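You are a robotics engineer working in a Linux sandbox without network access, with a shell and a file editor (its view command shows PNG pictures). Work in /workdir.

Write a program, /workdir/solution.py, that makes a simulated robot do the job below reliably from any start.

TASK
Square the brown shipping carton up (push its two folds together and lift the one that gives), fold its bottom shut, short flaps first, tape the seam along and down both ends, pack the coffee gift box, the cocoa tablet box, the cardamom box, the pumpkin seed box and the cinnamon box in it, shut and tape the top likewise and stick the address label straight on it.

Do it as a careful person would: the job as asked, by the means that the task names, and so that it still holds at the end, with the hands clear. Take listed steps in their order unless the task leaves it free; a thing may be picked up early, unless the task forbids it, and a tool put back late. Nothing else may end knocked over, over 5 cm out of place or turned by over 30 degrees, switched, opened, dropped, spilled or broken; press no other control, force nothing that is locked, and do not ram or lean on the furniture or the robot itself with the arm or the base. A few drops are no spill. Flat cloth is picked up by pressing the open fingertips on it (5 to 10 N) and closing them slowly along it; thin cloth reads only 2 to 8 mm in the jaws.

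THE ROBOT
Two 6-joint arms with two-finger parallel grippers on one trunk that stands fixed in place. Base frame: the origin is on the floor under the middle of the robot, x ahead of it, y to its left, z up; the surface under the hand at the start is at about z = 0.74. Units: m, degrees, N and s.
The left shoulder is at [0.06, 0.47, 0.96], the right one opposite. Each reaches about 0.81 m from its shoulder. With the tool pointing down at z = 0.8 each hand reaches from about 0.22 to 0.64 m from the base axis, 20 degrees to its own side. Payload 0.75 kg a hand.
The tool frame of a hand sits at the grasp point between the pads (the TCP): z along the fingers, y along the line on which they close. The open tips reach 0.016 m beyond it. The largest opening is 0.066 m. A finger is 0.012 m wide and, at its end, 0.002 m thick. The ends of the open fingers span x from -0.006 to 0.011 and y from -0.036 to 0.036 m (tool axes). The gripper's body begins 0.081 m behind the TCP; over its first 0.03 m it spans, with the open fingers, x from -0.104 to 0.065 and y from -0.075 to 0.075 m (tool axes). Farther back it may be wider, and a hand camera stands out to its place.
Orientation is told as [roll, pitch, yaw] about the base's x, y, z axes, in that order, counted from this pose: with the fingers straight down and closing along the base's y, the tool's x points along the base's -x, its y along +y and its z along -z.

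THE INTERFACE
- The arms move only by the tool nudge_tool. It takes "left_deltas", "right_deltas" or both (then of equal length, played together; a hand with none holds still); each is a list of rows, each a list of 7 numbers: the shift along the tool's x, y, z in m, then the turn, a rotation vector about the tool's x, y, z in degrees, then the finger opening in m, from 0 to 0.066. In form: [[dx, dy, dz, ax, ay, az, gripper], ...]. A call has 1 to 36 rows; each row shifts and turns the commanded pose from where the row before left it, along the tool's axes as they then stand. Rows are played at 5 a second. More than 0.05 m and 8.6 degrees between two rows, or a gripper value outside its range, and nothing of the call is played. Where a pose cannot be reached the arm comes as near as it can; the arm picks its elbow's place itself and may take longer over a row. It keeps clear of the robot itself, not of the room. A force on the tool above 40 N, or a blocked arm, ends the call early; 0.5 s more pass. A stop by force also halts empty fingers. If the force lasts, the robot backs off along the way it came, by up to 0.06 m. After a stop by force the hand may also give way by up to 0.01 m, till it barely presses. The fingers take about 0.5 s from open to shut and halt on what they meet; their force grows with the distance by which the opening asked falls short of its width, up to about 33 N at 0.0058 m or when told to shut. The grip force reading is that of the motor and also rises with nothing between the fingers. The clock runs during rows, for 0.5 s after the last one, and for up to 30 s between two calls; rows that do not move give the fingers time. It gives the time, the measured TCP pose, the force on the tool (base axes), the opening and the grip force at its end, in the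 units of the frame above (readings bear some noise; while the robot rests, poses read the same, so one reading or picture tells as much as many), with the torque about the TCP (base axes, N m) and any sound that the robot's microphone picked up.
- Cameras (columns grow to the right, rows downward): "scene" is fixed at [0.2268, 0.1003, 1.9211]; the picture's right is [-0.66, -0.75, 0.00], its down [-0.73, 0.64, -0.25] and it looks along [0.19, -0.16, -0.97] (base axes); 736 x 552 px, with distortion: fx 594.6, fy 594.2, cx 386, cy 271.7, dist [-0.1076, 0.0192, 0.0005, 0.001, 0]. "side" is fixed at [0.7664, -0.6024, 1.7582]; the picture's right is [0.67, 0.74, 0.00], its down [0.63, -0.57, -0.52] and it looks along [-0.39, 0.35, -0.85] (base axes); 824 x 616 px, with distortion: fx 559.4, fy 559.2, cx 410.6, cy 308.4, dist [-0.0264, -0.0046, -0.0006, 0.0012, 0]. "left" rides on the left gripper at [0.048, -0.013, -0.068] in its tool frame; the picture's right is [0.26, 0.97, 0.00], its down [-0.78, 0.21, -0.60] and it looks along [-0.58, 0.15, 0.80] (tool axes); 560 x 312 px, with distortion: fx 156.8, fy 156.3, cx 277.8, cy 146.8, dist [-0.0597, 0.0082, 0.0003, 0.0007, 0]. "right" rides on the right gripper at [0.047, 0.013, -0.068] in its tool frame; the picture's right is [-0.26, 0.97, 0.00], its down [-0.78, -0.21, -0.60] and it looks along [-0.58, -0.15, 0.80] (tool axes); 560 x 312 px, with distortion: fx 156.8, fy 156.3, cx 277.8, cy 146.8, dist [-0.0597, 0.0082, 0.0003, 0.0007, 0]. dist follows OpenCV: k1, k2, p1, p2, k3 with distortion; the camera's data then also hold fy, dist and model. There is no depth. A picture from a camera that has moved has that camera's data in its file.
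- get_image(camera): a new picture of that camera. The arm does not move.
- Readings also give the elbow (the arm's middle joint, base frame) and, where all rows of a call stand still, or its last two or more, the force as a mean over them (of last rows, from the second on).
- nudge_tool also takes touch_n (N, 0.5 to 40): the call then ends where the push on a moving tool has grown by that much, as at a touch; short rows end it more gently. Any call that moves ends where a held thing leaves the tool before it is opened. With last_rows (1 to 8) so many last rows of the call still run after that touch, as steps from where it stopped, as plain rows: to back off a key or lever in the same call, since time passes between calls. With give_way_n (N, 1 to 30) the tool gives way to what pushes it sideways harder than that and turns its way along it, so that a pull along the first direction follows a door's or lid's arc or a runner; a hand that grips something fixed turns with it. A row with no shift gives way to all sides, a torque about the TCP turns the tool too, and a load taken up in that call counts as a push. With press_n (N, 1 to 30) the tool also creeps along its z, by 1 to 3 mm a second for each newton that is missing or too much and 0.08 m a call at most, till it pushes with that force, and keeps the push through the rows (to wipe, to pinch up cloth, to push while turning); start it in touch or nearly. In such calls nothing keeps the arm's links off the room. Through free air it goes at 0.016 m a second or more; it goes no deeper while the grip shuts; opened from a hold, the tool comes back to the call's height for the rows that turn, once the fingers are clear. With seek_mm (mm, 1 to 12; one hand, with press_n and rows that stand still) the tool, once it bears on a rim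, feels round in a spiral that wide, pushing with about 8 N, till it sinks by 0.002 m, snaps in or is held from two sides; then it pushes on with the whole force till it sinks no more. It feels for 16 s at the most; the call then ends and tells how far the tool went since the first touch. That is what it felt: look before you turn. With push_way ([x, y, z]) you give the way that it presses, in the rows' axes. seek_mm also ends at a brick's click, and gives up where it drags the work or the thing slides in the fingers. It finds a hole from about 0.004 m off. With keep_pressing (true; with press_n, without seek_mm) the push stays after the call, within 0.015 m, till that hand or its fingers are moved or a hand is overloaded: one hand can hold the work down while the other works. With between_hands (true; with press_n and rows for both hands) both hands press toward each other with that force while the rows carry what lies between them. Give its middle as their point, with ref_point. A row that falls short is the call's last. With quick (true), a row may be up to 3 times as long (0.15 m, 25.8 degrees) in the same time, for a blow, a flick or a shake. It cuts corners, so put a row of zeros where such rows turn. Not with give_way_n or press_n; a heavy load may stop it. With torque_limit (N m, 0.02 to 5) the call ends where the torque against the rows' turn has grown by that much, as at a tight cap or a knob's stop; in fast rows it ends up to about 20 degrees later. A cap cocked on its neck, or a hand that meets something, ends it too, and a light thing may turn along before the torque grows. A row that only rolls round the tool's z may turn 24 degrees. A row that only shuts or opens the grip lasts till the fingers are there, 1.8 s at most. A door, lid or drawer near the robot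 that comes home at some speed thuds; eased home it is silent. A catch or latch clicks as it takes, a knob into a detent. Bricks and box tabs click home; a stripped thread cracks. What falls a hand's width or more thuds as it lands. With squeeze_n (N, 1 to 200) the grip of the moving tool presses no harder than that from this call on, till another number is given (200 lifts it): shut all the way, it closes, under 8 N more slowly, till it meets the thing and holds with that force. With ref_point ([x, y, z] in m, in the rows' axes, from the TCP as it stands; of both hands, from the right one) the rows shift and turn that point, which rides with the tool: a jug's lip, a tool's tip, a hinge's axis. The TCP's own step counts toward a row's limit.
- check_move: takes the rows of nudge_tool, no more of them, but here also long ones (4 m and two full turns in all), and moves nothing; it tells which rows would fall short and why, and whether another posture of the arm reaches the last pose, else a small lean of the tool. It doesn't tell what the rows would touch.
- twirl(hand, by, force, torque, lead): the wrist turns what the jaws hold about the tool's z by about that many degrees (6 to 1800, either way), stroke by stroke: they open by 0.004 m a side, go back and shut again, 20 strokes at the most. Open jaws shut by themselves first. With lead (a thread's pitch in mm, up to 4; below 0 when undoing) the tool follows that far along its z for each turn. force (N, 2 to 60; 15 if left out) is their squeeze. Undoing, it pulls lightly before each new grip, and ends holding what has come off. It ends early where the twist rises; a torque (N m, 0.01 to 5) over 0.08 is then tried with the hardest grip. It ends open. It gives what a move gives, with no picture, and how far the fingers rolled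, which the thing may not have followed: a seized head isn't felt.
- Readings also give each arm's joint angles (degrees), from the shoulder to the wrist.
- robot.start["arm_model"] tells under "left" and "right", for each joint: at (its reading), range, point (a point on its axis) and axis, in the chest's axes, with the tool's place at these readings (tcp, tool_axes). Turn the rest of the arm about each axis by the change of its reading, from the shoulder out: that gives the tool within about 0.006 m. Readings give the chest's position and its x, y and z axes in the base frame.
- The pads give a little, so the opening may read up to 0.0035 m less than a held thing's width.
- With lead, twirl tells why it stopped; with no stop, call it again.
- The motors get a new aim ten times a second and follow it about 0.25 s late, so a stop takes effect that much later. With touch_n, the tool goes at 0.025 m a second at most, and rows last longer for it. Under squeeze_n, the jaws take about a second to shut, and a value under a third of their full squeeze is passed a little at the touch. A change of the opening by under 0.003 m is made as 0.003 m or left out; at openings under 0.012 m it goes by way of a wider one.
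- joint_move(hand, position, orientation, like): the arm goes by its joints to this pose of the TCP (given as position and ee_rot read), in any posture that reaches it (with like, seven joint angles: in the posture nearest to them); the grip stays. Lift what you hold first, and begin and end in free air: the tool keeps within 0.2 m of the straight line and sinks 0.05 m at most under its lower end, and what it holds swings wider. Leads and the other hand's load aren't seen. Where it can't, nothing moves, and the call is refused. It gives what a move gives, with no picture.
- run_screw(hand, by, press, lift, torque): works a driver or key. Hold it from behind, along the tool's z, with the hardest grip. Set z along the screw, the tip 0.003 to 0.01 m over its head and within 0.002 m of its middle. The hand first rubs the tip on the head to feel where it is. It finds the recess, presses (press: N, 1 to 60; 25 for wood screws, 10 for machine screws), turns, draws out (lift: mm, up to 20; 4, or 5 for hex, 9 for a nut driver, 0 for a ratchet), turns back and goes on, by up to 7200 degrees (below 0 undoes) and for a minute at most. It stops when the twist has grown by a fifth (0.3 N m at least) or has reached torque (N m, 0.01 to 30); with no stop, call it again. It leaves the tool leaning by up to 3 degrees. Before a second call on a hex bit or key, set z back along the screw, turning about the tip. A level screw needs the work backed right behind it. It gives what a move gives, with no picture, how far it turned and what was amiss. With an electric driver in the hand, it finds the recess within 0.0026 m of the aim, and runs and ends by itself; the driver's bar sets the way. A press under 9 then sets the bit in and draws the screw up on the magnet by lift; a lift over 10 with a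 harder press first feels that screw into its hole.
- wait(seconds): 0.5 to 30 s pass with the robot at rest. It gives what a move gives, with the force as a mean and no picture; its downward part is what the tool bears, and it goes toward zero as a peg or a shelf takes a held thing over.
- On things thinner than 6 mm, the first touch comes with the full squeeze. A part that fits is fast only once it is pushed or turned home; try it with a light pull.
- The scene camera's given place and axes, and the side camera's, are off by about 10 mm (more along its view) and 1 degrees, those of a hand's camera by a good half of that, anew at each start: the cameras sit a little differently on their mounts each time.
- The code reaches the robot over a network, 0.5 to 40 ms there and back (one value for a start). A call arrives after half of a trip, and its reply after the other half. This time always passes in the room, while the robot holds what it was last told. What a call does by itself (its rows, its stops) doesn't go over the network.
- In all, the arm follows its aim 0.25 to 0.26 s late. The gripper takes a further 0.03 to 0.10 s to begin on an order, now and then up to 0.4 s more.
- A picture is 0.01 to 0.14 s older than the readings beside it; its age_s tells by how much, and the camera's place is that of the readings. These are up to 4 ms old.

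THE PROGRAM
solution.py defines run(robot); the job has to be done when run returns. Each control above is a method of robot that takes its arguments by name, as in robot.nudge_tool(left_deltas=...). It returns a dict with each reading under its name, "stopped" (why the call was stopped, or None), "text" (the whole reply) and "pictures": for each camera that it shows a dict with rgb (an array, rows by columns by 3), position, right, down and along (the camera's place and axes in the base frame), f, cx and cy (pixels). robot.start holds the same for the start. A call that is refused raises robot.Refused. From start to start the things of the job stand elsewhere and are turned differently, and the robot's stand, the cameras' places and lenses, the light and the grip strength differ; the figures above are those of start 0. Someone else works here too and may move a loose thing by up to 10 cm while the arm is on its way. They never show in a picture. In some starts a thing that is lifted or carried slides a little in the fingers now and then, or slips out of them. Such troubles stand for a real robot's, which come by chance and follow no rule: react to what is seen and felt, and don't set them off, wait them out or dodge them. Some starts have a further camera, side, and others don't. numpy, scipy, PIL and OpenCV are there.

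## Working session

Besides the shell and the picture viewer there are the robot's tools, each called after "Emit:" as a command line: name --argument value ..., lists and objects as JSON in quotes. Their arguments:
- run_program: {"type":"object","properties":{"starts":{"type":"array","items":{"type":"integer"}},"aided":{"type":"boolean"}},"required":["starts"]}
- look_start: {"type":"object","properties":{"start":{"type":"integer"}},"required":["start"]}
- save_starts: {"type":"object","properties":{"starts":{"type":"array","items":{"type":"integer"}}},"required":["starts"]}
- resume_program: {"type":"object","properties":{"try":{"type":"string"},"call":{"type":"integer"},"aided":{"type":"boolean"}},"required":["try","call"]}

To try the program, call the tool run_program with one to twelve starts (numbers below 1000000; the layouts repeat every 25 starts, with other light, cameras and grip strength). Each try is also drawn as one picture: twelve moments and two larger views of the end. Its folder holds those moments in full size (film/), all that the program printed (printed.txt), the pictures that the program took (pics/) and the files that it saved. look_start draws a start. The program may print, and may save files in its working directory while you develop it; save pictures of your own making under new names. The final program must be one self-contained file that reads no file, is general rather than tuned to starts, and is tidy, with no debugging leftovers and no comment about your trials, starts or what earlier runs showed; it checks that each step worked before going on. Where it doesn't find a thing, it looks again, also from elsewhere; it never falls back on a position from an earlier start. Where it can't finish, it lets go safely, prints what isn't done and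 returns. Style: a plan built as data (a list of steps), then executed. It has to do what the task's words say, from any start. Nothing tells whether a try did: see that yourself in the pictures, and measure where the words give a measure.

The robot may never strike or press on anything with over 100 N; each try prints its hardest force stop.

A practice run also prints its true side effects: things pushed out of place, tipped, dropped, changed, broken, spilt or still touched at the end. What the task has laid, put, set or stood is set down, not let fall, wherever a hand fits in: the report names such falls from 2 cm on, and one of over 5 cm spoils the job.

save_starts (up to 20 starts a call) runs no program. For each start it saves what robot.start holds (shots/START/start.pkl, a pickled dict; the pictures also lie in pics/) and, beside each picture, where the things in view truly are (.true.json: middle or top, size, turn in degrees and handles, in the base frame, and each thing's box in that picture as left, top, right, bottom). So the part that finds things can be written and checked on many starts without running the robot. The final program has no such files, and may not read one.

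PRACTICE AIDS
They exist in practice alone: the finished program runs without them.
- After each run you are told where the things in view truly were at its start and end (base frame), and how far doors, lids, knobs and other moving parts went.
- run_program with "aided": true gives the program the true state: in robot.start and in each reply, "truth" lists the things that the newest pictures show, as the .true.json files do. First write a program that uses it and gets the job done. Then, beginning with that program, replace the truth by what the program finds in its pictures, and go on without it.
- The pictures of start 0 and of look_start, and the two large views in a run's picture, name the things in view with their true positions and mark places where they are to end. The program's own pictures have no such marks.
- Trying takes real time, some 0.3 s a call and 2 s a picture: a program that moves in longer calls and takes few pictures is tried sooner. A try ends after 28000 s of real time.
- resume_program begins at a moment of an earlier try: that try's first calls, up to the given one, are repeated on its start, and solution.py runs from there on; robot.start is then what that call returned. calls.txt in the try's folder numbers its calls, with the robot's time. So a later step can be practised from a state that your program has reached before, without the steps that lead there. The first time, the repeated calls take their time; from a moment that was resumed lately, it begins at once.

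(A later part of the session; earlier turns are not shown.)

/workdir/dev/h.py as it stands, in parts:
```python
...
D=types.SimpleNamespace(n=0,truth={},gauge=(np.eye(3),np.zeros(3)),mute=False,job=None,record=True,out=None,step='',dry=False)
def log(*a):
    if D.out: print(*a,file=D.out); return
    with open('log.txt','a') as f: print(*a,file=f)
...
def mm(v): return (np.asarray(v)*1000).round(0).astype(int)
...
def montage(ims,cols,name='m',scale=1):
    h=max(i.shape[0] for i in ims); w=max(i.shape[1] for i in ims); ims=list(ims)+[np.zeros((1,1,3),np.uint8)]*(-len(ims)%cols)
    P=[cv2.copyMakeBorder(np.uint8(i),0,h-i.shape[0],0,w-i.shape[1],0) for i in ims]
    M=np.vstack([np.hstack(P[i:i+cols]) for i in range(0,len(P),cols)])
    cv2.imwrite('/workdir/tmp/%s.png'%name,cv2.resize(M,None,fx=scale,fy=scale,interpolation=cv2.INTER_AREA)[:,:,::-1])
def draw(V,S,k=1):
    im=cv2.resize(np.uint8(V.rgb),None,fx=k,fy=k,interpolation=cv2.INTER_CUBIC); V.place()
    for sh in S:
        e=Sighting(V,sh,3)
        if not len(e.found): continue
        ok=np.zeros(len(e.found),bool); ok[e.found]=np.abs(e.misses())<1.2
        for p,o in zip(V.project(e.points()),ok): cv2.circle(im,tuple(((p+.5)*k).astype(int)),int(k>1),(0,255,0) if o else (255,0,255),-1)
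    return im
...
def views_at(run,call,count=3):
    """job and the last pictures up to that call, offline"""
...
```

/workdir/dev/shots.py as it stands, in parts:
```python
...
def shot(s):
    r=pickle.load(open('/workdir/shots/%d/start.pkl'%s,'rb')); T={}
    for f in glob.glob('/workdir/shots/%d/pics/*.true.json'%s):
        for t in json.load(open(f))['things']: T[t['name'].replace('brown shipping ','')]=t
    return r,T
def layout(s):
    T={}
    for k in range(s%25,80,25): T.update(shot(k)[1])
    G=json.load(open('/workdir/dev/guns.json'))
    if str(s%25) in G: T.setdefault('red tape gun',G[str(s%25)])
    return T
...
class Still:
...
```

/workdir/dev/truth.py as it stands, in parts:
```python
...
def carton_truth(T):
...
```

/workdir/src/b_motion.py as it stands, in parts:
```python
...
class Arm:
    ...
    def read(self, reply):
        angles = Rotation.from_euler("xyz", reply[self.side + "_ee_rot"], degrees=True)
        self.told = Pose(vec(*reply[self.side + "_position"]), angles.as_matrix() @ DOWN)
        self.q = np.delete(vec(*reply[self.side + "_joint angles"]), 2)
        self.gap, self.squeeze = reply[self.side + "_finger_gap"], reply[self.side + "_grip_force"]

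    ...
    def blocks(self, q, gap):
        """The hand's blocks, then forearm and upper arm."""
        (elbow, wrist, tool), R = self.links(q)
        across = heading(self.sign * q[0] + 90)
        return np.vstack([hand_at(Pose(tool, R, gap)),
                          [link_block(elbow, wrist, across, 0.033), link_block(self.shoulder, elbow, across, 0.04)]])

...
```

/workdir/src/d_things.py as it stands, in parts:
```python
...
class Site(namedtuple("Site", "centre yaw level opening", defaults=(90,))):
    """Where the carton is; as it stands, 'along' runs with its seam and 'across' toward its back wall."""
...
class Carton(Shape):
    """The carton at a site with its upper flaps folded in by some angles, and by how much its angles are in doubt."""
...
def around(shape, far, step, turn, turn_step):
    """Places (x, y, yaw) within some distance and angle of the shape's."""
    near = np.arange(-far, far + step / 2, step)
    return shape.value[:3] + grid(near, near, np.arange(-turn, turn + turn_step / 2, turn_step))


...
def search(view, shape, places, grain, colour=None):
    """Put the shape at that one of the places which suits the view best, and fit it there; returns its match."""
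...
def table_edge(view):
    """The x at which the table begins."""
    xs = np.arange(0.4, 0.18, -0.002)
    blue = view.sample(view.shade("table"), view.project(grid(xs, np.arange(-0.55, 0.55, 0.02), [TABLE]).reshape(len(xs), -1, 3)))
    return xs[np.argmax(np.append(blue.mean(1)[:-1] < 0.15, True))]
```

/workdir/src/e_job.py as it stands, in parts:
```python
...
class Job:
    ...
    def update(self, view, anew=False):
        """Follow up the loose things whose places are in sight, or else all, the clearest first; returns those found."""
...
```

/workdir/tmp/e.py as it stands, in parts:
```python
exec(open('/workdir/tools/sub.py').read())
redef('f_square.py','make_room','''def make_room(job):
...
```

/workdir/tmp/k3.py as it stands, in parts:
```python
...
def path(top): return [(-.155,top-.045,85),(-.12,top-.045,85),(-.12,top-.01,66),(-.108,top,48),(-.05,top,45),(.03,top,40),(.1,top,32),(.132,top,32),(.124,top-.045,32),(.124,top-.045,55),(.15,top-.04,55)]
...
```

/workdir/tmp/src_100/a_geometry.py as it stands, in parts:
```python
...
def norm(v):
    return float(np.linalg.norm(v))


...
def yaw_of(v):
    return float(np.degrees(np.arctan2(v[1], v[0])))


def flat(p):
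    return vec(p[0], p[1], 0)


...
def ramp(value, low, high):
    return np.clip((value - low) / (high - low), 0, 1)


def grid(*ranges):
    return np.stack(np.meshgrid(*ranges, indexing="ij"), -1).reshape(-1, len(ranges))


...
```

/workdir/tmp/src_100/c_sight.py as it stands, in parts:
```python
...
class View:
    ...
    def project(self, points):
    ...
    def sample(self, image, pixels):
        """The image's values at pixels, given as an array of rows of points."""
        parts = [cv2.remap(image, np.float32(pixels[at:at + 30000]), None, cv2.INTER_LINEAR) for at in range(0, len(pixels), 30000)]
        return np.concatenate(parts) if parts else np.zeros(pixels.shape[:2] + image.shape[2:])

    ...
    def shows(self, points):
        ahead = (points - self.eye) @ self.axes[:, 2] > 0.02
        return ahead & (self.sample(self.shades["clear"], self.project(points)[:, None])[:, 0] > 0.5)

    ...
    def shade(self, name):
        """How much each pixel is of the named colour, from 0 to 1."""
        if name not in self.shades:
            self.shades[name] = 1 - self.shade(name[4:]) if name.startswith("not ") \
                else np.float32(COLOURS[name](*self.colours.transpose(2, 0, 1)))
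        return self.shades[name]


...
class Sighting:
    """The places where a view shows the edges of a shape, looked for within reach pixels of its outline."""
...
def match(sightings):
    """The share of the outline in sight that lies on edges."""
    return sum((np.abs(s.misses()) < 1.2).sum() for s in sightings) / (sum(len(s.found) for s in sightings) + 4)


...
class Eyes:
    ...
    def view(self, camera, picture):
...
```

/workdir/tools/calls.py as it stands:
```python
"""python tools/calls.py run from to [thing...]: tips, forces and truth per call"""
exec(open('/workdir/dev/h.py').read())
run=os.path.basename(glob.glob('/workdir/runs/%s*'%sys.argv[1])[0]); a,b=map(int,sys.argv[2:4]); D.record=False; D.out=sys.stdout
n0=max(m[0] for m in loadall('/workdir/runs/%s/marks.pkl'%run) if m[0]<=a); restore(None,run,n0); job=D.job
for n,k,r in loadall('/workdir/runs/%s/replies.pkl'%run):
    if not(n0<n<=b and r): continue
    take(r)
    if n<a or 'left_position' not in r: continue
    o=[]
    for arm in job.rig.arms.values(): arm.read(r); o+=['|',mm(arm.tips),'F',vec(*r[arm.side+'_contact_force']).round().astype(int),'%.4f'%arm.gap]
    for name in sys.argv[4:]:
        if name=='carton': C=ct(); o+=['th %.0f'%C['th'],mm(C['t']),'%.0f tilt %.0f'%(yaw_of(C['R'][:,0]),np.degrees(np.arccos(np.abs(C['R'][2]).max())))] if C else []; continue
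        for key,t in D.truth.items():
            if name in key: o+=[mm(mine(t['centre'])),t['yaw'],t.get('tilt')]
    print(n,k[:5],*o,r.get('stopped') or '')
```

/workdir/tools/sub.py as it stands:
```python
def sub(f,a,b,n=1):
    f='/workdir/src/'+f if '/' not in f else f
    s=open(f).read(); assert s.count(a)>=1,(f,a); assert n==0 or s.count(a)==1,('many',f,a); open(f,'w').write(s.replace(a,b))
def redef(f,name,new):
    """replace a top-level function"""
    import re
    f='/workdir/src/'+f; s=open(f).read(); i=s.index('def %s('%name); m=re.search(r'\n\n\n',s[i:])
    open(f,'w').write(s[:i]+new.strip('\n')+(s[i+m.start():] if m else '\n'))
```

```bash
cd /workdir; cat src/c_sight.py
```

```text
# --------------------------------------------------------------------------- pictures

WORK_AREA = grid(np.arange(0.3, 0.72, 0.01), np.arange(-0.65, 0.65, 0.01), [TABLE])


def covers(blocks, eye, rays):
    """Whether each ray from the eye meets any of the blocks."""
    hit = np.zeros(len(rays), bool)
    for centre, inverse in zip(blocks[:, 0], np.linalg.inv(blocks[:, 1:])):
        start, way = ((eye - centre) @ inverse)[:, None], inverse.T @ rays.T + 1e-12
        one, other = (-1 - start) / way, (1 - start) / way
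        hit |= np.maximum(np.minimum(one, other).max(0), 0) < np.maximum(one, other).min(0)
    return hit


class View:
    """One picture, its camera, and its colours told relative to the blue of the table."""

    def __init__(self, picture, arm, guesses):
        self.rgb = picture["rgb"].astype(np.float32)
        self.focal = vec(picture["f"], picture.get("fy", picture["f"]))
        self.centre = vec(picture["cx"], picture["cy"])
        self.dist = vec(*picture.get("dist", [0] * 5))
        self.given = Pose(vec(*picture["position"]), np.array([picture["right"], picture["down"], picture["along"]]).T)
        self.arm, self.guesses = arm, guesses
        if arm:
            self.told, self.q, self.gap = arm.told, arm.q, arm.gap
            self.given = Pose((self.given.p - arm.told.p) @ arm.told.R, arm.told.R.T @ self.given.R)
        self.state = self.tool = self.eye = self.axes = self.colours = None
        self.shades = {}
        self.place()

    def place(self):
        """Put the camera where the guesses have it: the first moves it on its mount, the last with its hand."""
        state = np.concatenate([guess.value for guess in self.guesses])
        if not np.array_equal(state, self.state):
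            self.state, self.eye, self.axes = state, self.given.p + state[:3], rotation(state[3:6]) @ self.given.R
            if self.arm:
                p, R, _ = self.arm.corrected(self.told, self.q)
                self.tool = Pose(p + state[-6:-3], rotation(state[-3:]) @ R)
                self.eye, self.axes = self.tool.p + self.tool.R @ self.eye, self.tool.R @ self.axes

    def project(self, points):
        local = (points - self.eye) @ self.axes
        x, y = np.clip(local[..., :2] / np.maximum(local[..., 2:], 1e-3), -3.5, 3.5).T
        k1, k2, p1, p2, k3 = self.dist
        r = x * x + y * y
        radial = 1 + r * (k1 + r * (k2 + r * k3))
        return np.array([x * radial + 2 * p1 * x * y + p2 * (r + 2 * x * x),
                         y * radial + p1 * (r + 2 * y * y) + 2 * p2 * x * y]).T * self.focal + self.centre

    def rays(self, pixels):
        ideal = ((np.asarray(pixels, float) - self.centre) / self.focal).reshape(-1, 1, 2)
        plain = cv2.undistortPointsIter(ideal, np.eye(3), self.dist, None, None, (cv2.TERM_CRITERIA_COUNT, 20, 0))
        return np.insert(plain[:, 0], 2, 1, axis=1) @ self.axes.T

    def sample(self, image, pixels):
        """The image's values at pixels, given as an array of rows of points."""
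        parts = [cv2.remap(image, np.float32(pixels[at:at + 30000]), None, cv2.INTER_LINEAR) for at in range(0, len(pixels), 30000)]
        return np.concatenate(parts) if parts else np.zeros(pixels.shape[:2] + image.shape[2:])

    def hide(self, blocks):
        """Note which pixels the blocks stand before."""
        height, width = self.rgb.shape[:2]
        pixels = grid(np.arange(2, height, 4), np.arange(2, width, 4))[:, ::-1]
        covered = covers(blocks, self.eye, self.rays(pixels)).reshape(len(range(2, height, 4)), -1)
        clear = cv2.resize(np.float32(~covered), (width, height))
        clear[[0, -1]] = clear[:, [0, -1]] = 0
        self.shades["clear"] = cv2.erode(np.float32(clear > 0.5), np.ones((7, 7)))

    def shows(self, points):
        ahead = (points - self.eye) @ self.axes[:, 2] > 0.02
        return ahead & (self.sample(self.shades["clear"], self.project(points)[:, None])[:, 0] > 0.5)

    def balance(self, table=None):
        """Tell each pixel's log red and log blue over green and its light relative to the table's; returns these."""
        logs = np.log(cv2.GaussianBlur(self.rgb, (0, 0), 0.7) + 8)
        colours = np.dstack([logs[..., 0] - logs[..., 1], logs[..., 2] - logs[..., 1], logs.mean(2)])
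        shown = WORK_AREA[self.shows(WORK_AREA)]
        if len(shown) > 100:
            seen = self.sample(colours, self.project(shown)[:, None])[:, 0]
            seen = seen[seen[:, 2] > np.percentile(seen[:, 2], 90) - 0.8]
            blueness = seen[:, 1] - seen[:, 0]
            if table is None:
                table = np.median(seen[blueness > np.percentile(blueness, 85) - 0.15], axis=0)
            alike = seen[np.linalg.norm(seen[:, :2] - table[:2], axis=1) < 0.12]
            if len(alike) > 30:
                table = vec(*table[:2], np.median(alike[:, 2]))
        self.colours = np.float32(colours - table)
        return table

    def shade(self, name):
        """How much each pixel is of the named colour, from 0 to 1."""
        if name not in self.shades:
            self.shades[name] = 1 - self.shade(name[4:]) if name.startswith("not ") \
                else np.float32(COLOURS[name](*self.colours.transpose(2, 0, 1)))
        return self.shades[name]


COLOURS = {
    "table": lambda red, blue, light: (ramp(np.abs(red - blue + 0.04 + 0.05 * light), 0.2, 0.13) * ramp(np.abs(red + blue), 0.17, 0.09)
                                       * ramp(light, -1.4, -1.1)),
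    "card": lambda red, blue, light: (ramp(red - blue, 0.3, 0.45) * ramp(red - blue, 1.6, 1.35) * ramp(red, -0.05, 0.05)
                                      * ramp(blue + 0.6 * red, 0.05, -0.05) * ramp(light, -1.5, -1.2)),
    "red": lambda red, blue, light: ramp(red + 0.6 * blue, 0.35, 0.55),
    "tape": lambda red, blue, light: ramp(red - blue, 0.85, 1.15),
    "dark": lambda red, blue, light: ramp(light, -0.55, -0.85),
    "white": lambda red, blue, light: ramp(light, -0.25, 0.05) * ramp(red - blue, 0.06, 0.12) * ramp(red - blue, 0.62, 0.5),
}


class Shape(Guess):
    """A thing made of blocks, which follow from some numbers; the first three are x, y and yaw."""

    def __init__(self, build, colours, value, spread):
        super().__init__(value, spread)
        self.build, self.colours, self.built = build, colours, (None, None)

    @property
    def blocks(self):
        if self.built[0] != tuple(self.value):
            self.built = tuple(self.value), self.build(*self.value)
        return self.built[1]

    @property
    def centre(self):
        return flat(self.value)

    @property
    def yaw(self):
        return self.value[2]

    def outline(self, view, spacing=0.008):
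        """A function that gives points along its outline in the view; their tangents, and the way outward."""
        blocks, index, local, along = self.blocks, [], [], []
        for number, lengths in enumerate(np.linalg.norm(blocks[:, 1:], axis=2)):
            for axis, count in enumerate((2 * lengths / spacing).astype(int)):
                for corner in ((1, 1), (1, -1), (-1, 1), (-1, -1)):
                    local += [(1, *corner[:axis], (2 * k + 1) / count - 1, *corner[axis:]) for k in range(count)]
                index += [number] * 4 * count
                along += [axis + 1] * 4 * count
        index, local = np.array(index), np.array(local)
        points, tangents = np.einsum("nk,nkd->nd", local, blocks[index]), blocks[index, along]
        rays = points - view.eye
        aside = np.cross(rays, tangents)
        aside /= np.linalg.norm(aside, axis=1)[:, None]
        hair = aside * np.linalg.norm(rays, axis=1)[:, None] * 0.4 / view.focal[0]
        this, that = covers(blocks, view.eye, rays + hair), covers(blocks, view.eye, rays - hair)
        keep = (this != that) & view.shows(points)
        index, local = index[keep], local[keep]
        return (lambda: np.einsum("nk,nkd->nd", local, self.blocks[index]), tangents[keep],
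                np.where(this[:, None], -aside, aside)[keep])


class Fingers:
    """The outline of the open fingers in their own hand's camera, the nearer finger first."""
    colours = ("dark", "not dark")
    CORNERS = np.array([[(0.0143, 0.0415, -0.009), (0.0084, 0.0325, TIP), (-0.0028, 0.033, TIP), (-0.017, 0.0368, -0.024)],
                        [(0.0155, -0.0352, -0.009), (0.008, -0.0325, TIP), (-0.0024, -0.033, TIP), (-0.0016, -0.0267, -0.024)]])

    def outline(self, view):
        corners, steps = self.CORNERS * (1, view.arm.sign, 1), np.r_[0:0.9:12j, 1.25:1.75:4j, 2.08:2.99:14j]
        tangents = np.diff(corners, axis=1)[:, steps.astype(int)]
        points = corners[:, steps.astype(int)] + tangents * (steps % 1)[:, None]
        outward = points - corners.mean(1, keepdims=True)
        return (lambda: view.tool.p + points.reshape(-1, 3) @ view.tool.R.T,
                tangents.reshape(-1, 3) @ view.tool.R.T, outward.reshape(-1, 3) @ view.tool.R.T)


class Sighting:
    """The places where a view shows the edges of a shape, looked for within reach pixels of its outline."""

    def __init__(self, view, shape, reach):
        view.place()
        self.view, self.shape = view, shape
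        self.points, tangents, outward = shape.outline(view)
        self.found = np.zeros(len(tangents), bool)
        self.normals = self.places = np.zeros((0, 2))
        if len(tangents):
            pixels, ahead, beside = (view.project(self.points() + 0.002 * way) for way in (0, tangents, outward))
            normals = (ahead - pixels)[:, ::-1] * (1, -1)
            normals *= (np.sign((normals * (beside - pixels)).sum(1)) / (np.linalg.norm(normals, axis=1) + 1e-12))[:, None]
            self.look_along(pixels, normals, reach)

    def look_along(self, pixels, normals, reach):
        view, offsets = self.view, np.arange(-reach - 5, reach + 5.1, 0.5)
        lines = pixels[:, None] + offsets[:, None] * normals[:, None]
        inside, outside = (ndimage.uniform_filter1d(view.sample(view.shade(name), lines), 5, axis=1)
                           for name in self.shape.colours)
        merit = inside[:, 5:-15] * outside[:, 16:-4] * (1 - 0.5 * outside[:, 5:-15])
        best = np.argmax(merit * (1 - 0.25 * np.abs(offsets[10:-10]) / reach)
                         + 0.1 * (outside[:, 12:-8] - outside[:, 8:-12]), axis=1)
        places = pixels + offsets[best + 10, None] * normals
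        for _ in range(2):
            profile = view.sample(view.rgb, places[:, None] + np.arange(-3, 3.1, 0.5)[:, None] * normals[:, None])
            profile -= profile[:, -2:].mean(1, keepdims=True)
            contrast = profile[:, :2].mean(1)
            share = np.einsum("nkc,nc->nk", profile, contrast) / ((contrast ** 2).sum(1)[:, None] + 1)
            places += (0.5 * np.clip(share, 0, 1).sum(1, keepdims=True) - 3.25) * normals
        self.found = (merit[np.arange(len(best)), best] > 0.45) & (np.linalg.norm(contrast, axis=1) > 12)
        self.normals, self.places = normals[self.found], places[self.found]

    def misses(self):
        """By how many pixels the outline lies outside the edges found for it."""
        self.view.place()
        return ((self.view.project(self.points()[self.found]) - self.places) * self.normals).sum(1)


def fit(pairs, guesses, reaches):
    """Adjust the guesses till, for each pair of view and shape, the outline lies on the edges; returns the sightings."""
    columns = [(guess, k) for guess in guesses for k in np.flatnonzero(guess.spread)]
    spread = vec(*(guess.spread[k] for guess, k in columns))
    for reach in reaches:
        sightings = [Sighting(view, shape, reach) for view, shape in pairs]
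        for scale in (reach / 3, reach / 6):
            misses = [sighting.misses() for sighting in sightings]
            slopes = [np.zeros((len(part), len(columns))) for part in misses]
            for column, (guess, k) in enumerate(columns):
                guess.value[k] += 0.01 * guess.spread[k]
                for sighting, part, slope in zip(sightings, misses, slopes):
                    if len(part) and (guess is sighting.shape or guess in sighting.view.guesses):
                        slope[:, column] = (sighting.misses() - part) / 0.01
                guess.value[k] -= 0.01 * guess.spread[k]
            misses, slopes = np.concatenate(misses), np.vstack(slopes)
            drift, step = vec(*(guess.value[k] - guess.prior[k] for guess, k in columns)) / spread, 0 * spread
            for _ in range(5):
                weighted = slopes.T / (1 + ((misses + slopes @ step) / max(scale, 0.5)) ** 2) / max(reach / 4, 1) ** 2
                step = -np.linalg.solve(weighted @ slopes + np.eye(len(columns)), weighted @ misses + drift)
            for (guess, k), change in zip(columns, step * spread):
                guess.value[k] += change
    return sightings


def match(sightings):
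    """The share of the outline in sight that lies on edges."""
    return sum((np.abs(s.misses()) < 1.2).sum() for s in sightings) / (sum(len(s.found) for s in sightings) + 4)


def laid(points, places):
    """For each place (x, y, yaw) the points turned and shifted to it."""
    spots = (points[:, 0] + 1j * points[:, 1]) * np.exp(1j * np.radians(places[:, 2:])) + places[:, :1] + 1j * places[:, 1:2]
    return np.dstack([spots.real, spots.imag, np.broadcast_to(points[:, 2], spots.shape)])


def evidence(view, name, points):
    """How much the view has the colour at rows of points, on average for each row; hidden points count as a third."""
    clear = view.shades["clear"]
    return view.sample(view.shade(name) * clear + (1 - clear) / 3 - 1 / 3, view.project(points)).mean(1) + 1 / 3


def likelihoods(view, shape, places, grain):
    """For each place, how well the colours on both sides of the shape's outline suit its standing there."""
    shown, view.shades["clear"] = view.shades["clear"], np.ones_like(view.shades["clear"])
    points, _, outward = shape.outline(view)
    view.shades["clear"] = shown
    every = max(len(outward) // 40, 1)
    return sum(evidence(view, name, laid(((points() + way * grain * outward - shape.centre) @ rot_z(shape.yaw))[::every], places))
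               for name, way in zip(shape.colours, (-1, 1))) / 2


class Eyes:
    """Takes pictures and keeps what is known of the cameras."""

    def __init__(self, rig):
        self.rig = rig
        self.scene = Guess([0] * 6, [0.008, 0.008, 0.012, 0.7, 0.7, 0.7])
        self.tables = {}  # the table's colour in each camera

    def look(self, camera="scene"):
        return self.view(camera, self.rig.call("get_image", camera=camera)["pictures"][camera])

    def view(self, camera, picture):
        own = self.rig.arms.get(camera)
        slack = Guess([0] * 6, [0.0007] * 3 + [0.12] * 3)
        view = View(picture, own, [own.mount, own.offsets, own.seat, slack] if own else [self.scene])
        view.hide(np.vstack([arm.blocks(arm.q, arm.gap)[np.r_[:6, 11] if arm is own else slice(None)]
                             for arm in self.rig.arms.values()]))
        self.tables[camera] = view.balance(self.tables.get(camera))
        return view
```

```bash
cd /workdir; cat > tmp/l17.py <<'E'
import sys; sys.path.insert(0,'/workdir/dev')
from h import *
job,V=views_at('114_start17',432,2)
sh=job.loose['address label']; print(sh.value, D.truth.get('address label'))
a=draw(V[1],[sh],2); 
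w=V[1].shade('white')
montage([a,cv2.resize(np.uint8(np.clip(np.dstack([w]*3)*255,0,255)),None,fx=2,fy=2)],1)
E
python tmp/l17.py
```

```text
[  0.6195   0.305  150.5566] {'name': 'address label', 'centre': [0.627, 0.302, 0.815], 'size': [0.076, 0.114, 0.0], 'yaw': -119.0, 'tilt': 0, 'foot_top_z': [0.814, 0.816]}
```

View /workdir/tmp/m.png

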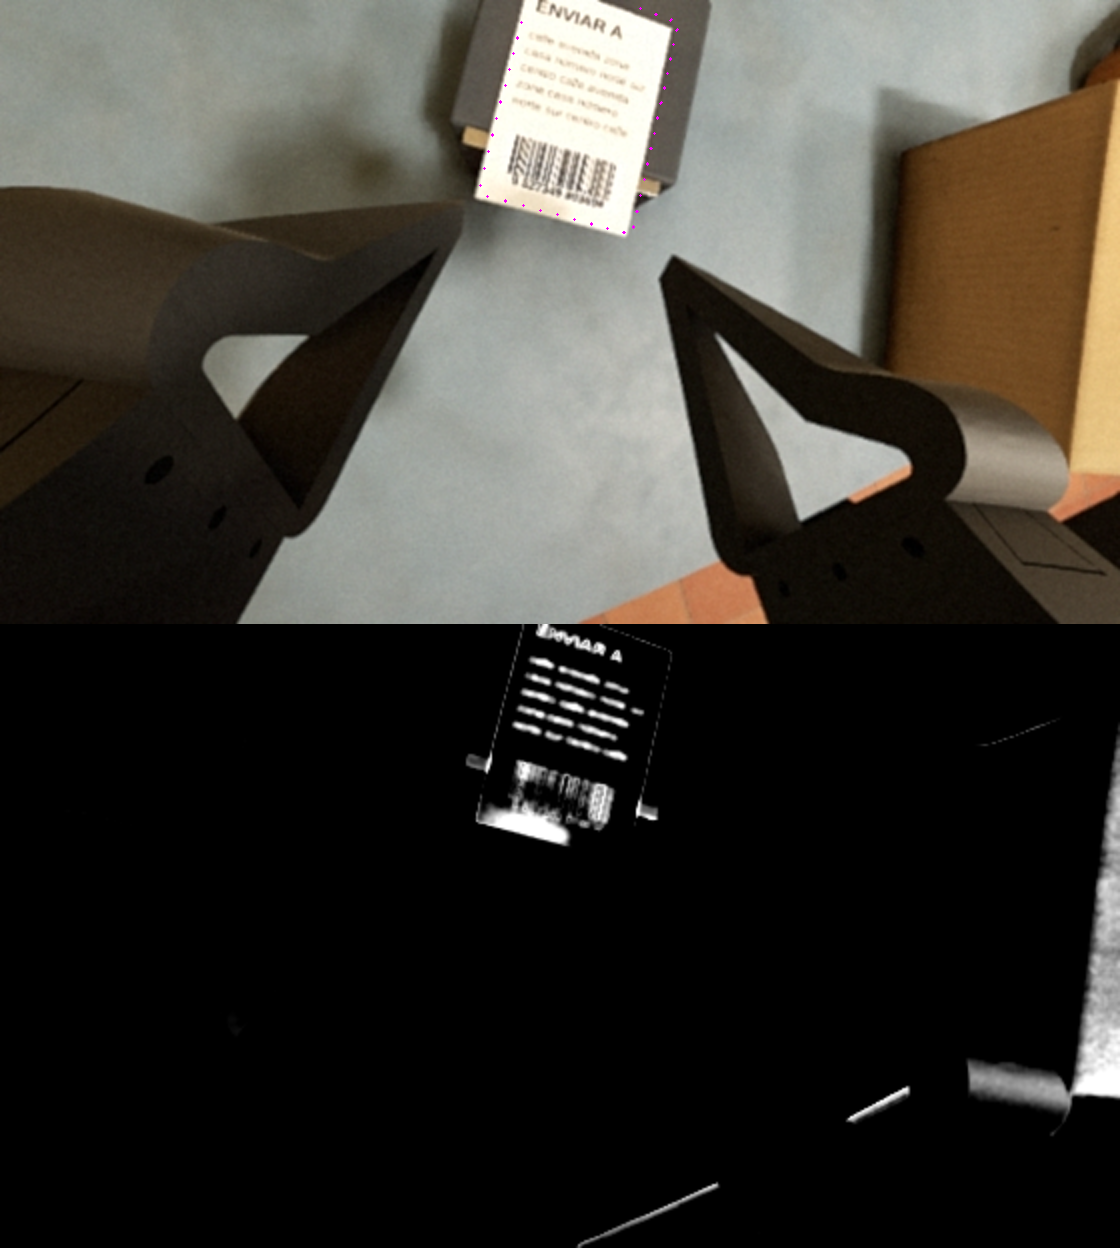

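```bash
cd /workdir; cat > tmp/lw.py <<'E'
import sys; sys.path.insert(0,'/workdir/dev')
from h import *
import re,os
for d in sorted(glob.glob('runs/11[124]_*'))+glob.glob('runs/105*'):
    L=open(d+'/log.txt').read(); m=re.search(r'confirm (\d+) addr hand ([\d.]+)',L)
    if not m: continue
    job,V=views_at(os.path.basename(d)+'',int(m.group(1)),2) if len(glob.glob(d+'*'))==1 else (None,None)
    if not job: continue
    sh=job.loose['address label']; o=[]
    for v in V:
        pts=sh.blocks[0,0]+grid(np.linspace(-.8,.8,9),np.linspace(-.8,.8,9))@sh.blocks[0,1:3]; pts=pts[v.shows(pts)]
        px=v.project(pts)[:,None]; c=v.sample(v.colours,px)[:,0]; r=v.sample(v.rgb,px)[:,0]; k=c[:,2]>np.median(c[:,2])
        o+=[np.median(c[k],0).round(2),np.median(r[k],0).astype(int)]
    D.out=open(os.devnull,'w'); before=sh.value.copy(); places=around(sh,0.012,0.004,12,4)
    print(d[5:],m.group(2),'now %.2f'%search(V[1],sh,places,.006),*o)
E
python tmp/lw.py 2>&1 | grep -v "^ "
```

```text
111_start24 0.89 now 0.89 [ 0.11 -0.08  0.51] [231 237 227] [ 0.07 -0.06  0.42] [249 239 228]
111_start3 0.65 now 0.65 [ 0.1  -0.03  0.36] [254 254 254] [ 0.06 -0.04  0.31] [245 245 239]
111_start6 0.95 now 0.95 [ 0.1  -0.08  0.33] [254 254 254] [ 0.1  -0.08  0.42] [246 246 240]
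111_start8 0.95 now 0.95 [ 0.09 -0.08  0.42] [253 251 244] [ 0.07 -0.08  0.48] [250 247 240]
112_start10 0.92 now 0.92 [ 0.11 -0.07  0.53] [240 233 220] [ 0.08 -0.06  0.41] [244 229 215]
112_start12 0.91 now 0.91 [ 0.13 -0.1   0.41] [254 254 253] [ 0.09 -0.08  0.37] [230 244 253]
112_start14 0.94 now 0.94 [ 0.11 -0.08  0.55] [238 232 219] [ 0.08 -0.07  0.46] [239 238 233]
112_start15 0.92 now 0.92 [ 0.11 -0.1   0.49] [241 241 238] [ 0.09 -0.09  0.43] [228 229 229]
112_start9 0.90 now 0.90 [ 0.15 -0.08  0.42] [251 254 254] [ 0.09 -0.06  0.36] [249 251 245]
114_start11 0.95 now 0.95 [ 0.12 -0.07  0.52] [227 221 210] [ 0.11 -0.07  0.47] [210 220 216]
114_start16 0.92 now 0.92 [ 0.13 -0.08  0.56] [206 211 206] [ 0.1  -0.06  0.46] [198 196 190]
114_start17 0.12 now 0.12 [ 0.08 -0.04  0.51] [239 236 225] [ 0.01 -0.01  0.38] [254 254 243]
114_start18 0.92 now 0.92 [ 0.14 -0.12  0.49] [249 249 248] [ 0.1  -0.11  0.36] [254 254 254]
114_start19 0.94 now 0.94 [ 0.09 -0.07  0.33] [254 254 254] [ 0.05 -0.06  0.27] [224 225 220]
105_start2 0.94 now 0.94 [ 0.1  -0.09  0.5 ] [248 245 236] [ 0.09 -0.09  0.46] [238 226 215]
```

```bash
cd /workdir; python - <<'E'
exec(open('tools/sub.py').read())
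sub('c_sight.py',"""    "white": lambda red, blue, light: ramp(light, -0.25, 0.05) * ramp(red - blue, 0.06, 0.12) * ramp(red - blue, 0.62, 0.5),""",
"""    "white": lambda red, blue, light: (np.maximum(ramp(light, -0.25, 0.05) * ramp(red - blue, 0.05, 0.11), ramp(light, 0.15, 0.24))
                                       * ramp(red - blue, 0.62, 0.5)),""")
E
python tmp/lw.py 2>&1 | grep -v "^ " | cut -c1-30; cat dev/shots.py; ls tools tmp/*.py
```

```text
111_start24 0.89 now 0.89 [ 0.
111_start3 0.65 now 0.95 [ 0.1
111_start6 0.95 now 0.95 [ 0.1
111_start8 0.95 now 0.95 [ 0.0
112_start10 0.92 now 0.92 [ 0.
112_start12 0.91 now 0.91 [ 0.
112_start14 0.94 now 0.94 [ 0.
112_start15 0.92 now 0.92 [ 0.
112_start9 0.90 now 0.90 [ 0.1
114_start11 0.95 now 0.95 [ 0.
114_start16 0.92 now 0.92 [ 0.
114_start17 0.12 now 0.88 [ 0.
114_start18 0.92 now 0.92 [ 0.
114_start19 0.94 now 0.94 [ 0.
105_start2 0.94 now 0.94 [ 0.1
exec(open('/workdir/dev/h.py').read())
def shot(s):
    r=pickle.load(open('/workdir/shots/%d/start.pkl'%s,'rb')); T={}
    for f in glob.glob('/workdir/shots/%d/pics/*.true.json'%s):
        for t in json.load(open(f))['things']: T[t['name'].replace('brown shipping ','')]=t
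    return r,T
def layout(s):
    T={}
    for k in range(s%25,80,25): T.update(shot(k)[1])
    G=json.load(open('/workdir/dev/guns.json'))
    if str(s%25) in G: T.setdefault('red tape gun',G[str(s%25)])
    return T
def furnish(job,T):
    C=carton_truth(T); job.carton=Carton(Site(flat(C['t']),yaw_of(C['R'][:,0]),LYING,2))
    for n,sh in job.loose.items():
        t=T.get(n) or T.get('red '+n)
        if not t: put(sh,(.39,job.carton.value[1]-.415,3) if 'gun' in n else (.9,.9,0)); continue
        p=t['handles'][0] if 'gun' in n else t['centre']
        put(sh,(p[0],p[1],t['yaw']+(0 if 'gun' in n else 270)))
    job.near_edge=.28
class Still:
    def __init__(s,r): s.start=r
tmp/boxroom.py
tmp/cal.py
tmp/cal2.py
tmp/cal3.py
tmp/cal4.py
tmp/cal5.py
tmp/cal6.py
tmp/cal7.py
tmp/col.py
tmp/design.py
tmp/e.py
tmp/edit.py
tmp/f.py
tmp/ff.py
tmp/find.py
tmp/g.py
tmp/g1.py
tmp/g2.py
tmp/gaps.py
tmp/guns.py
tmp/i.py
tmp/j.py
tmp/j2.py
tmp/j3.py
tmp/k.py
tmp/k2.py
tmp/k3.py
tmp/k4.py
tmp/l.py
tmp/l17.py
tmp/lay.py
tmp/lw.py
tmp/mkover.py
tmp/p.py
tmp/park.py
tmp/per.py
tmp/q.py
tmp/room.py
tmp/s.py
tmp/s11.py
tmp/slipeval.py
tmp/slipfit.py
tmp/slipset.py
tmp/st.py
tmp/sv.py
tmp/t.py
tmp/t1.py
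tmp/t2.py
tmp/tails.py
tmp/u.py
tmp/v.py

tools:
brief.py
calls.py
crop.py
dry.py
dry2.py
far.py
fit.py
fitk.py
fitk2.py
full.sh
gt.py
gunhand.py
guns.py
handview.py
ims.py
last.sh
log.sh
mont.py
ortho.py
rep.py
res.sh
sub.py
tape.sh
```

```bash
cd /workdir; cat > tools/scene_test.py <<'E'
"""finds the things in the saved scene pictures; prints what is missed or wrong"""
import warnings; warnings.simplefilter('ignore')
exec(open('/workdir/dev/shots.py').read())
D.record=False; D.out=open(os.devnull,'w'); only=sys.argv[3:] 
for s in range(int(sys.argv[1]),int(sys.argv[2])):
    r,_=shot(s); T=layout(s); job=D.job=Job(Still(r)); view=job.eyes.view('scene',r['pictures']['scene'])
    job.near_edge=table_edge(view); C=carton_truth(T); job.carton=Carton(Site(flat(C['t']),yaw_of(C['R'][:,0]),LYING,2),wall_doubt=0)
    fit([(view, job.carton)], [job.carton], (20,8, 4, 3))
    if only: job.loose={k:v for k,v in job.loose.items() if k[:4] in only}
    found=job.update(view,anew=True); o=[]
    for n,sh in job.loose.items():
        t=T.get(n) or T.get('red '+n)
        if not t: continue
        p=vec(*(t['handles'][0] if 'gun' in n else t['centre'])); vis=view.shows(p[None]+grid([-.04,0,.04],[-.04,0,.04],[0])).mean()
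        if n not in found:
            if vis>.8: o.append('%s missed'%n)
        elif norm(sh.value[:2]-p[:2])>.05: o.append('%s off %s vis %.1f'%(n,mm(sh.value[:2]-p[:2]),vis))
        elif 'label' in n and match([Sighting(view,sh,3)])<.8 and vis>.8: o.append('label %.2f'%match([Sighting(view,sh,3)]))
    if o: print(s,*o,flush=True)
E
(python tools/scene_test.py 0 40 addr & python tools/scene_test.py 40 80 addr; wait)
```

```text
46 label 0.77
15 address label missed
24 label 0.68
33 label 0.79
36 label 0.77
```

```bash
cd /workdir; grep -A12 "MARK 1[5-9][0-9] roll_carton\|MARK .* move_carton" runs/114_start20/log.txt | cut -c1-160 | sed -n 14,70p; cat src/g_fold.py
```

```text
--
MARK 188 roll_carton
REACH 189
squeezed 195 | [491  49 891] lag [9 9 4] F [-3 11  1] | [ 427 -118  887] lag [ 2 -6 -1] F [-10 -13   6]
 195  th=92 c [438 -26 877] yaw=158.4 tilt=1 roll=1 bb=90 fb=90 lb=90 rb=92 lag [9 9 4] [ 2 -6 -1]
rolled 196 | [450  29 996] lag [10 11  2] F [18  1 -2] | [ 386 -138  987] lag [ 2 -3 -7] F [ 6 -5 -8]
 196  th=92 c [409 -50 969] yaw=156.9 tilt=35 roll=35 bb=90 fb=90 lb=90 rb=92 lag [10 11  2] [ 2 -3 -7]
rolled 197 | [376  -5 920] lag [12 10  7] F [ 4 14  4] | [ 318 -174  909] lag [ 4 -6 -5] F [  2 -14   5]
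 197  th=92 o [ 331 -175  892] yaw=-20.2 tilt=87 roll=89 bb=90 fb=90 lb=90 rb=90 lag [12 10  7] [ 4 -6 -5]
down 198 | [375  -5 892] lag [11 10  5] F [-6 20  4] | [ 318 -174  882] lag [ 4 -6 -5] F [ -5 -16   5]
 198  th=92 o [ 331 -175  865] yaw=-19.8 tilt=88 roll=88 bb=90 fb=90 lb=90 rb=90 lag [11 10  5] [ 4 -6 -5]
  seen 204 [352 -97] [160  91  89  89  90  90] err [28 79] yaw 0.1 th -1.0 match 0.52 0.62 0.83
  seen 204 [ 417 -118] [161  91  90  90  90  90] err [94 58] yaw 0.7 th -1.5 match 0.46 0.18 0.18
  confirm 204 card scene 0.50
--
MARK 217 move_carton
done 0s 217  th=92 c [425 142 792] yaw=-22.3 tilt=0 roll=180 bb=90 rb=90 lag [ 3 -2 -1] [-2 -1  1]
MARK 217 pack_box_coff
  confirm 219 pump scene 0.00
  confirm 219 cinn scene 0.54
  confirm 223 coff hand 0.97
  over 223 coff [380 315] -4 err [3 0] -0.8 match 0.31
room [-11]
dragged [50 10  0]
  confirm 228 coff scene 0.02
  confirm 228 pump scene 0.05
  confirm 228 cinn scene 0.54
  confirm 230 coff hand 0.98


# --------------------------------------------------------------------------- folding flaps

WORK_SITE = Site(vec(0.42, -0.03, 0), 157, ON_FLAPS)
TRAPPED = 104  # so far the left hand goes to hold the back flap down


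def on_flap(hinge, outward, angle, radius, off):
    """A point so far off the outer face of a flap that is folded in by that angle."""
    return hinge + radius * (Z * cos(angle) - outward * sin(angle)) + (off + SHEET / 2) * (outward * cos(angle) + Z * sin(angle))


def on_short_flap(site, way, angle, radius, pitch, off=0, across=0, gap=0):
    """Fingertips on the short flap at the left hand's end (way 1) or at the right hand's (way -1)."""
    point = on_flap(site.at(way * LENGTH / 2, across, SHORT_HINGE), way * site.along, angle, radius,
                    off + 0.005 * abs(sin(pitch - angle)))
    return tips_at(point, pointing(yaw_of(-way * site.along), pitch, -1), gap)


def come_down_to(rig, poses, height=0.06):
    rig.swing(*(pose and shifted(pose, height * Z) for pose in poses))
    rig.move(*poses)
    rig.settle(*(side for side, pose in zip(SIDES, poses) if pose))


def card_shows(view, site, alongs, acrosses):
    """Whether the view has card at those places in the carton's upper opening, as far as they are in sight."""
    points = np.array([site.at(along, across, LONG_HINGE) for along, across in grid(alongs, acrosses)])
    points = points[view.shows(points)]
    log('lid', len(points), len(points) and evidence(view, "card", points[None])[0])
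    return len(points) < 10 or evidence(view, "card", points[None])[0] > 0.65


def fold_bottom_short_flaps(job):
    """Fold both short flaps in, and then far down into the carton so that they stay level."""
    rig, site = job.rig, job.site

    def astride(angle, off=0):
        """One finger stays outside the front flap and so keeps the carton square."""
        return [on_short_flap(site, way, angle, 0.065, 70, off, -WIDTH / 2, 0.03) for way in (1, -1)]

    def midway(angle, radius, pitch, off=0):
        return [on_short_flap(site, way, angle, radius, pitch, off) for way in (1, -1)]

    come_down_to(rig, astride(0, 0.025))
    rig.follow([astride(angle) for angle in (0, 15, 30, 45, 60, 75, 88)], step=0.006)
    angles('in')
    rig.follow([astride(angle) for angle in (70, 50, 30, 15)], step=0.012)
    rig.back_off(0.07)
    angles('out')
    come_down_to(rig, midway(30, 0.06, 68, 0.012))
    stroke = [midway(*stage) for stage in ((50, 0.06, 72), (70, 0.06, 78), (90, 0.055, 82), (110, 0.05, 86),
                                           (140, 0.045, 92), (160, 0.045, 98), (175, 0.045, 103), (190, 0.045, 104))]
    rig.follow(stroke, step=0.007)
    angles('deep')
    rig.follow(stroke[4::-1], step=0.012)
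    rig.back_off(0.08)
    view = job.inspect(Carton(site, SHORTS_IN))
    require(all(card_shows(view, job.site, way * np.arange(0.05, 0.066, 0.005), np.arange(-0.05, 0.051, 0.005)) for way in (1, -1)),
            "a short flap has sprung back")


def pinching_long_flaps(site, up, gap):
    return [Pose(site.at(way * along, way * WIDTH / 2, up), aim(-Z * cos(tilt) - site.along * sin(tilt), x=way * site.along), gap)
            for way, along, tilt in ((1, 0.042, 30), (-1, 0.03, 0))]


def move_carton(job, site):
    """Carry the carton by its long flaps to the site, unless it stands there or these are folded already."""
    rig, start, end, flaps = job.rig, job.site, job.room_for(site), job.carton.flaps
    if (norm(end.centre - start.centre) < 0.012 and abs(end.yaw - start.yaw) < 4) or flaps[:2].max() > 10:
        return
    pinch_flaps(rig, partial(pinching_long_flaps, start))
    rig.follow([pinching_long_flaps(Site(v[:3], v[3], site.level), 0.129, 0)
                for v in np.linspace((*start.centre, start.yaw), (*end.centre, end.yaw), 6)], step=0.012, turn=5)
    set_down(rig, partial(pinching_long_flaps, end))
    job.inspect(Carton(end, flaps), Carton(start, flaps))
    require(norm(job.site.centre - end.centre) < 0.03 and abs(job.site.yaw - end.yaw) < 8, "the carton has not come to its place")


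def leaning(site, back, out):
    """The left hand's axes, with its wrist by these angles toward the robot's end of the seam and toward the back wall."""
    return aim(-Z - tan(back) * site.along - tan(out) * site.across, y=site.across)


def on_long_flaps(site, angle, along, off=0):
    """The left fingertips on the back flap, so far along the seam, and the right ones on the middle of the front flap."""
    back, front = (on_flap(site.at(at, way * WIDTH / 2, LONG_HINGE), way * site.across, angle, 0.06, off + 0.003)
                   for way, at in ((1, along), (-1, 0)))
    return (tips_at(back, leaning(site, 35, np.interp(angle, (0, 45, 90), (28, 22, 10))), 0),
            tips_at(front, pointing(site.yaw - 90, 56), 0))


def on_seam(site, up, along=0, across=0, gap=0.05, back=48, out=0):
    """The left fingertips on both sides of the seam."""
    return tips_at(site.at(along, across, LONG_HINGE + up), leaning(site, back, out), gap)


def lid_shows(view, site, way):
    """Whether the back flap (way 1) or the front one (way -1) covers the gap between the short flaps."""
    return card_shows(view, site, np.arange(-0.025, 0.026, 0.005), way * np.arange(0.015, 0.066, 0.005))


def fold_long_flaps(job, along=0):
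    """Fold both long flaps down, and leave the left hand holding them; it may be holding the back one already."""
    rig, site = job.rig, job.site
    held = TRAPPED if norm(rig.left.tips - site.at(0, 0, LONG_HINGE)) < 0.12 else 0
    back, front = on_long_flaps(site, 0, along, 0.024)
    come_down_to(rig, (None if held else back, front))
    rig.follow([(on_long_flaps(site, max(angle, held), along)[0], on_long_flaps(site, angle, along)[1])
                for angle in (0, 15, 30, 45, 60, 75, 90, 100)], step=0.006)
    angles('long')
    aside, along = tips_at(site.at(along / 2 - 0.035, -0.045, LONG_HINGE - 0.015), pointing(site.yaw - 90, 56), 0), max(along, 0.03)
    rig.move(on_seam(site, -0.015, along, 0.02, 0, 40, 10), aside, step=0.006)
    rig.move(left=on_seam(site, -0.005, along, 0, 0.05, 44, 10), step=0.006, rest=3)
    rig.move(left=on_seam(site, -0.022, along), step=0.006)
    rig.move(right=backed(aside, 0.12), step=0.015)
    rig.move(left=on_seam(site, -0.027, along), step=0.006)
    log('tips',mm(rig.left.tips-site.at(along,0,LONG_HINGE)))
    rig.swing(right=PARKED)
    view = job.glance()
    require(view and abs(rig.left.tips[2] - site.level - LONG_HINGE) < 0.012 and all(lid_shows(view, job.site, way) for way in (1, -1)),
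            "the long flaps do not lie flat")
```

```bash
cd /workdir; sed -n '/MARK 188/,/MARK 217/p' runs/114_start20/log.txt | cut -c1-160; sed -n '/MARK 239/,/MARK 252 pack/p' runs/114_start20/log.txt | cut -c1-160; python tools/calls.py 114_start20 204 217 carton gun coffee | cut -c1-200
```

```text
MARK 188 roll_carton
REACH 189
squeezed 195 | [491  49 891] lag [9 9 4] F [-3 11  1] | [ 427 -118  887] lag [ 2 -6 -1] F [-10 -13   6]
 195  th=92 c [438 -26 877] yaw=158.4 tilt=1 roll=1 bb=90 fb=90 lb=90 rb=92 lag [9 9 4] [ 2 -6 -1]
rolled 196 | [450  29 996] lag [10 11  2] F [18  1 -2] | [ 386 -138  987] lag [ 2 -3 -7] F [ 6 -5 -8]
 196  th=92 c [409 -50 969] yaw=156.9 tilt=35 roll=35 bb=90 fb=90 lb=90 rb=92 lag [10 11  2] [ 2 -3 -7]
rolled 197 | [376  -5 920] lag [12 10  7] F [ 4 14  4] | [ 318 -174  909] lag [ 4 -6 -5] F [  2 -14   5]
 197  th=92 o [ 331 -175  892] yaw=-20.2 tilt=87 roll=89 bb=90 fb=90 lb=90 rb=90 lag [12 10  7] [ 4 -6 -5]
down 198 | [375  -5 892] lag [11 10  5] F [-6 20  4] | [ 318 -174  882] lag [ 4 -6 -5] F [ -5 -16   5]
 198  th=92 o [ 331 -175  865] yaw=-19.8 tilt=88 roll=88 bb=90 fb=90 lb=90 rb=90 lag [11 10  5] [ 4 -6 -5]
  seen 204 [352 -97] [160  91  89  89  90  90] err [28 79] yaw 0.1 th -1.0 match 0.52 0.62 0.83
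  seen 204 [ 417 -118] [161  91  90  90  90  90] err [94 58] yaw 0.7 th -1.5 match 0.46 0.18 0.18
  confirm 204 card scene 0.50
  confirm 204 pump scene 0.16
  confirm 204 cinn scene 0.52
done 15s 204  th=92 o [ 324 -176  864] yaw=-19.6 tilt=88 roll=90 bb=90 fb=90 rb=90 lag [-2  0  2] [ 4  1 -2]
MARK 204 roll_carton
squeezed 208 | [426 -23 888] lag [13 10  1] F [-9 21  7] | [ 362 -190  888] lag [ 3 -5  2] F [-11 -17   7]
 208  th=92 o [ 330 -174  865] yaw=-21.0 tilt=88 roll=89 bb=90 fb=90 rb=90 lag [13 10  1] [ 3 -5  2]
rolled 209 | [ 434   77 1007] lag [12 12 -4] F [12  7 -3] | [ 367  -89 1009] lag [ 3 -3 -2] F [-10 -17   1]
 209  th=92 o [354 -81 970] yaw=-21.5 tilt=89 roll=124 bb=90 fb=90 rb=90 lag [12 12 -4] [ 3 -3 -2]
rolled 210 | [435 236 873] lag [ 6 11  0] F [-8 11  4] | [366  71 872] lag [ 1 -4  0] F [ -8 -16   5]
 210  th=92 c [426 143 840] yaw=-22.2 tilt=1 roll=179 bb=90 fb=90 rb=90 lag [ 6 11  0] [ 1 -4  0]
down 211 | [435 236 827] lag [ 6 12 -1] F [-6 12  6] | [366  73 826] lag [ 1 -3 -3] F [-10 -19   6]
 211  th=92 c [427 144 794] yaw=-22.2 tilt=1 roll=179 bb=90 fb=90 rb=90 lag [ 6 12 -1] [ 1 -3 -3]
  seen 217 [422 140] [158  89   2   1   0   3] err [-3 -1] yaw -0.1 th -3.3 match 0.89 0.86 0.78
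  seen 217 [341  55] [133  91  90  86  90  90] err [-84 -87] yaw -24.6 th -0.7 match 0.02 0.09 0.28
  confirm 217 coff scene 0.50
  confirm 217 card scene 0.50
  confirm 217 pump scene 0.00
  confirm 217 cinn scene 0.54
done 26s 217  th=92 c [425 142 792] yaw=-22.3 tilt=0 roll=180 bb=90 rb=90 lag [ 3 -2 -1] [-2 -1  1]
MARK 217 move_carton
MARK 239 let_go
done 0s 247 STALE th=92 c [423 119 792] yaw=-25.4 tilt=0 roll=180 bb=90 rb=90 lag [-2  1  1] [-4  5  1]
MARK 247 review
  seen 251 [420 118] [154  88   1   1   1   3] err [-2 -2] yaw -0.2 th -3.8 match 0.90 0.85 0.82
  seen 251 [421 117] [154  87   1   1  47  40] err [-2 -2] yaw -0.3 th -4.5 match 0.66 0.65 0.77
  seen 251 [421 117] [154  88   1   1  90  90] err [-2 -2] yaw -0.3 th -4.3 match 0.72 0.57 0.77
  seen 251 [421 118] [154  88  90  87  90  90] err [-2 -2] yaw -0.2 th -4.4 match 0.52 0.43 0.43
  confirm 251 card scene 0.50
  confirm 251 pump scene 0.20
  confirm 251 cinn scene 0.54
done 24s 252 STALE th=92 c [423 119 792] yaw=-25.5 tilt=0 roll=180 rb=90 lag [ 1 -1  5] [-3  2  0]
MARK 252 pack_box_coff
205 nudge | [ 421   -1 1002] F [-13   8   1] 0.0661 | [ 348 -219  993] F [1 2 4] 0.0136 th 92 [ 324 -176  864] -20 tilt 2 [ 482 -265  769] 5.0 0 [377 316 760] -93.0 0 
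206 nudge | [420 -10 896] F [-12   9   4] 0.0661 | [ 350 -209  885] F [-4 -1  7] 0.0136 th 92 [ 324 -176  864] -20 tilt 2 [ 482 -265  769] 5.0 0 [377 316 760] -93.0 0 
207 nudge | [421 -11 888] F [-13   8   5] 0.0661 | [ 350 -207  886] F [ -2  -2 -10] 0.0136 th 92 [ 324 -176  864] -20 tilt 2 [ 482 -265  769] 5.0 0 [377 316 760] -93.0 0 
208 nudge | [426 -23 888] F [-9 21  7] 0.0655 | [ 362 -190  888] F [-11 -17   7] 0.0148 th 92 [ 330 -174  865] -21 tilt 2 [ 482 -265  769] 5.0 0 [377 316 760] -93.0 0 
209 nudge | [ 434   77 1007] F [12  7 -3] 0.0661 | [ 367  -89 1009] F [-10 -17   1] 0.0133 th 92 [354 -81 970] -21 tilt 34 [ 482 -265  769] 5.0 0 [377 316 760] -93.0 0 
210 nudge | [435 236 873] F [-8 11  4] 0.0661 | [366  71 872] F [ -8 -16   5] 0.0136 th 92 [391  64 840] -5 tilt 1 [ 482 -265  769] 5.0 0 [377 316 760] -93.0 0 
211 nudge | [435 236 827] F [-6 12  6] 0.0661 | [366  73 826] F [-10 -19   6] 0.0136 th 92 [392  65 794] -27 tilt 1 [ 482 -265  769] 5.0 0 [377 316 760] -93.0 0 
212 nudge | [440 251 829] F [-11  -1   5] 0.0661 | [354  49 828] F [ 4  7 -8] 0.0136 th 92 [389  63 792] 151 tilt 0 [ 482 -265  769] 5.0 0 [377 316 760] -93.0 0 
213 nudge | [ 445  264 1001] F [-2 -1 -6] 0.0661 | [ 348   34 1005] F [-1  0 -6] 0.0136 th 92 [390  63 792] 121 tilt 0 [ 482 -265  769] 5.0 0 [377 316 760] -93.0 0 
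214 nudge | [ 293  308 1073] F [ 7 -4  5] 0.0661 | [ 288 -350 1075] F [ 3  2 -4] 0.0661 th 92 [390  63 792] -93 tilt 0 [ 482 -265  769] 5.0 0 [377 316 760] -93.0 0 
```

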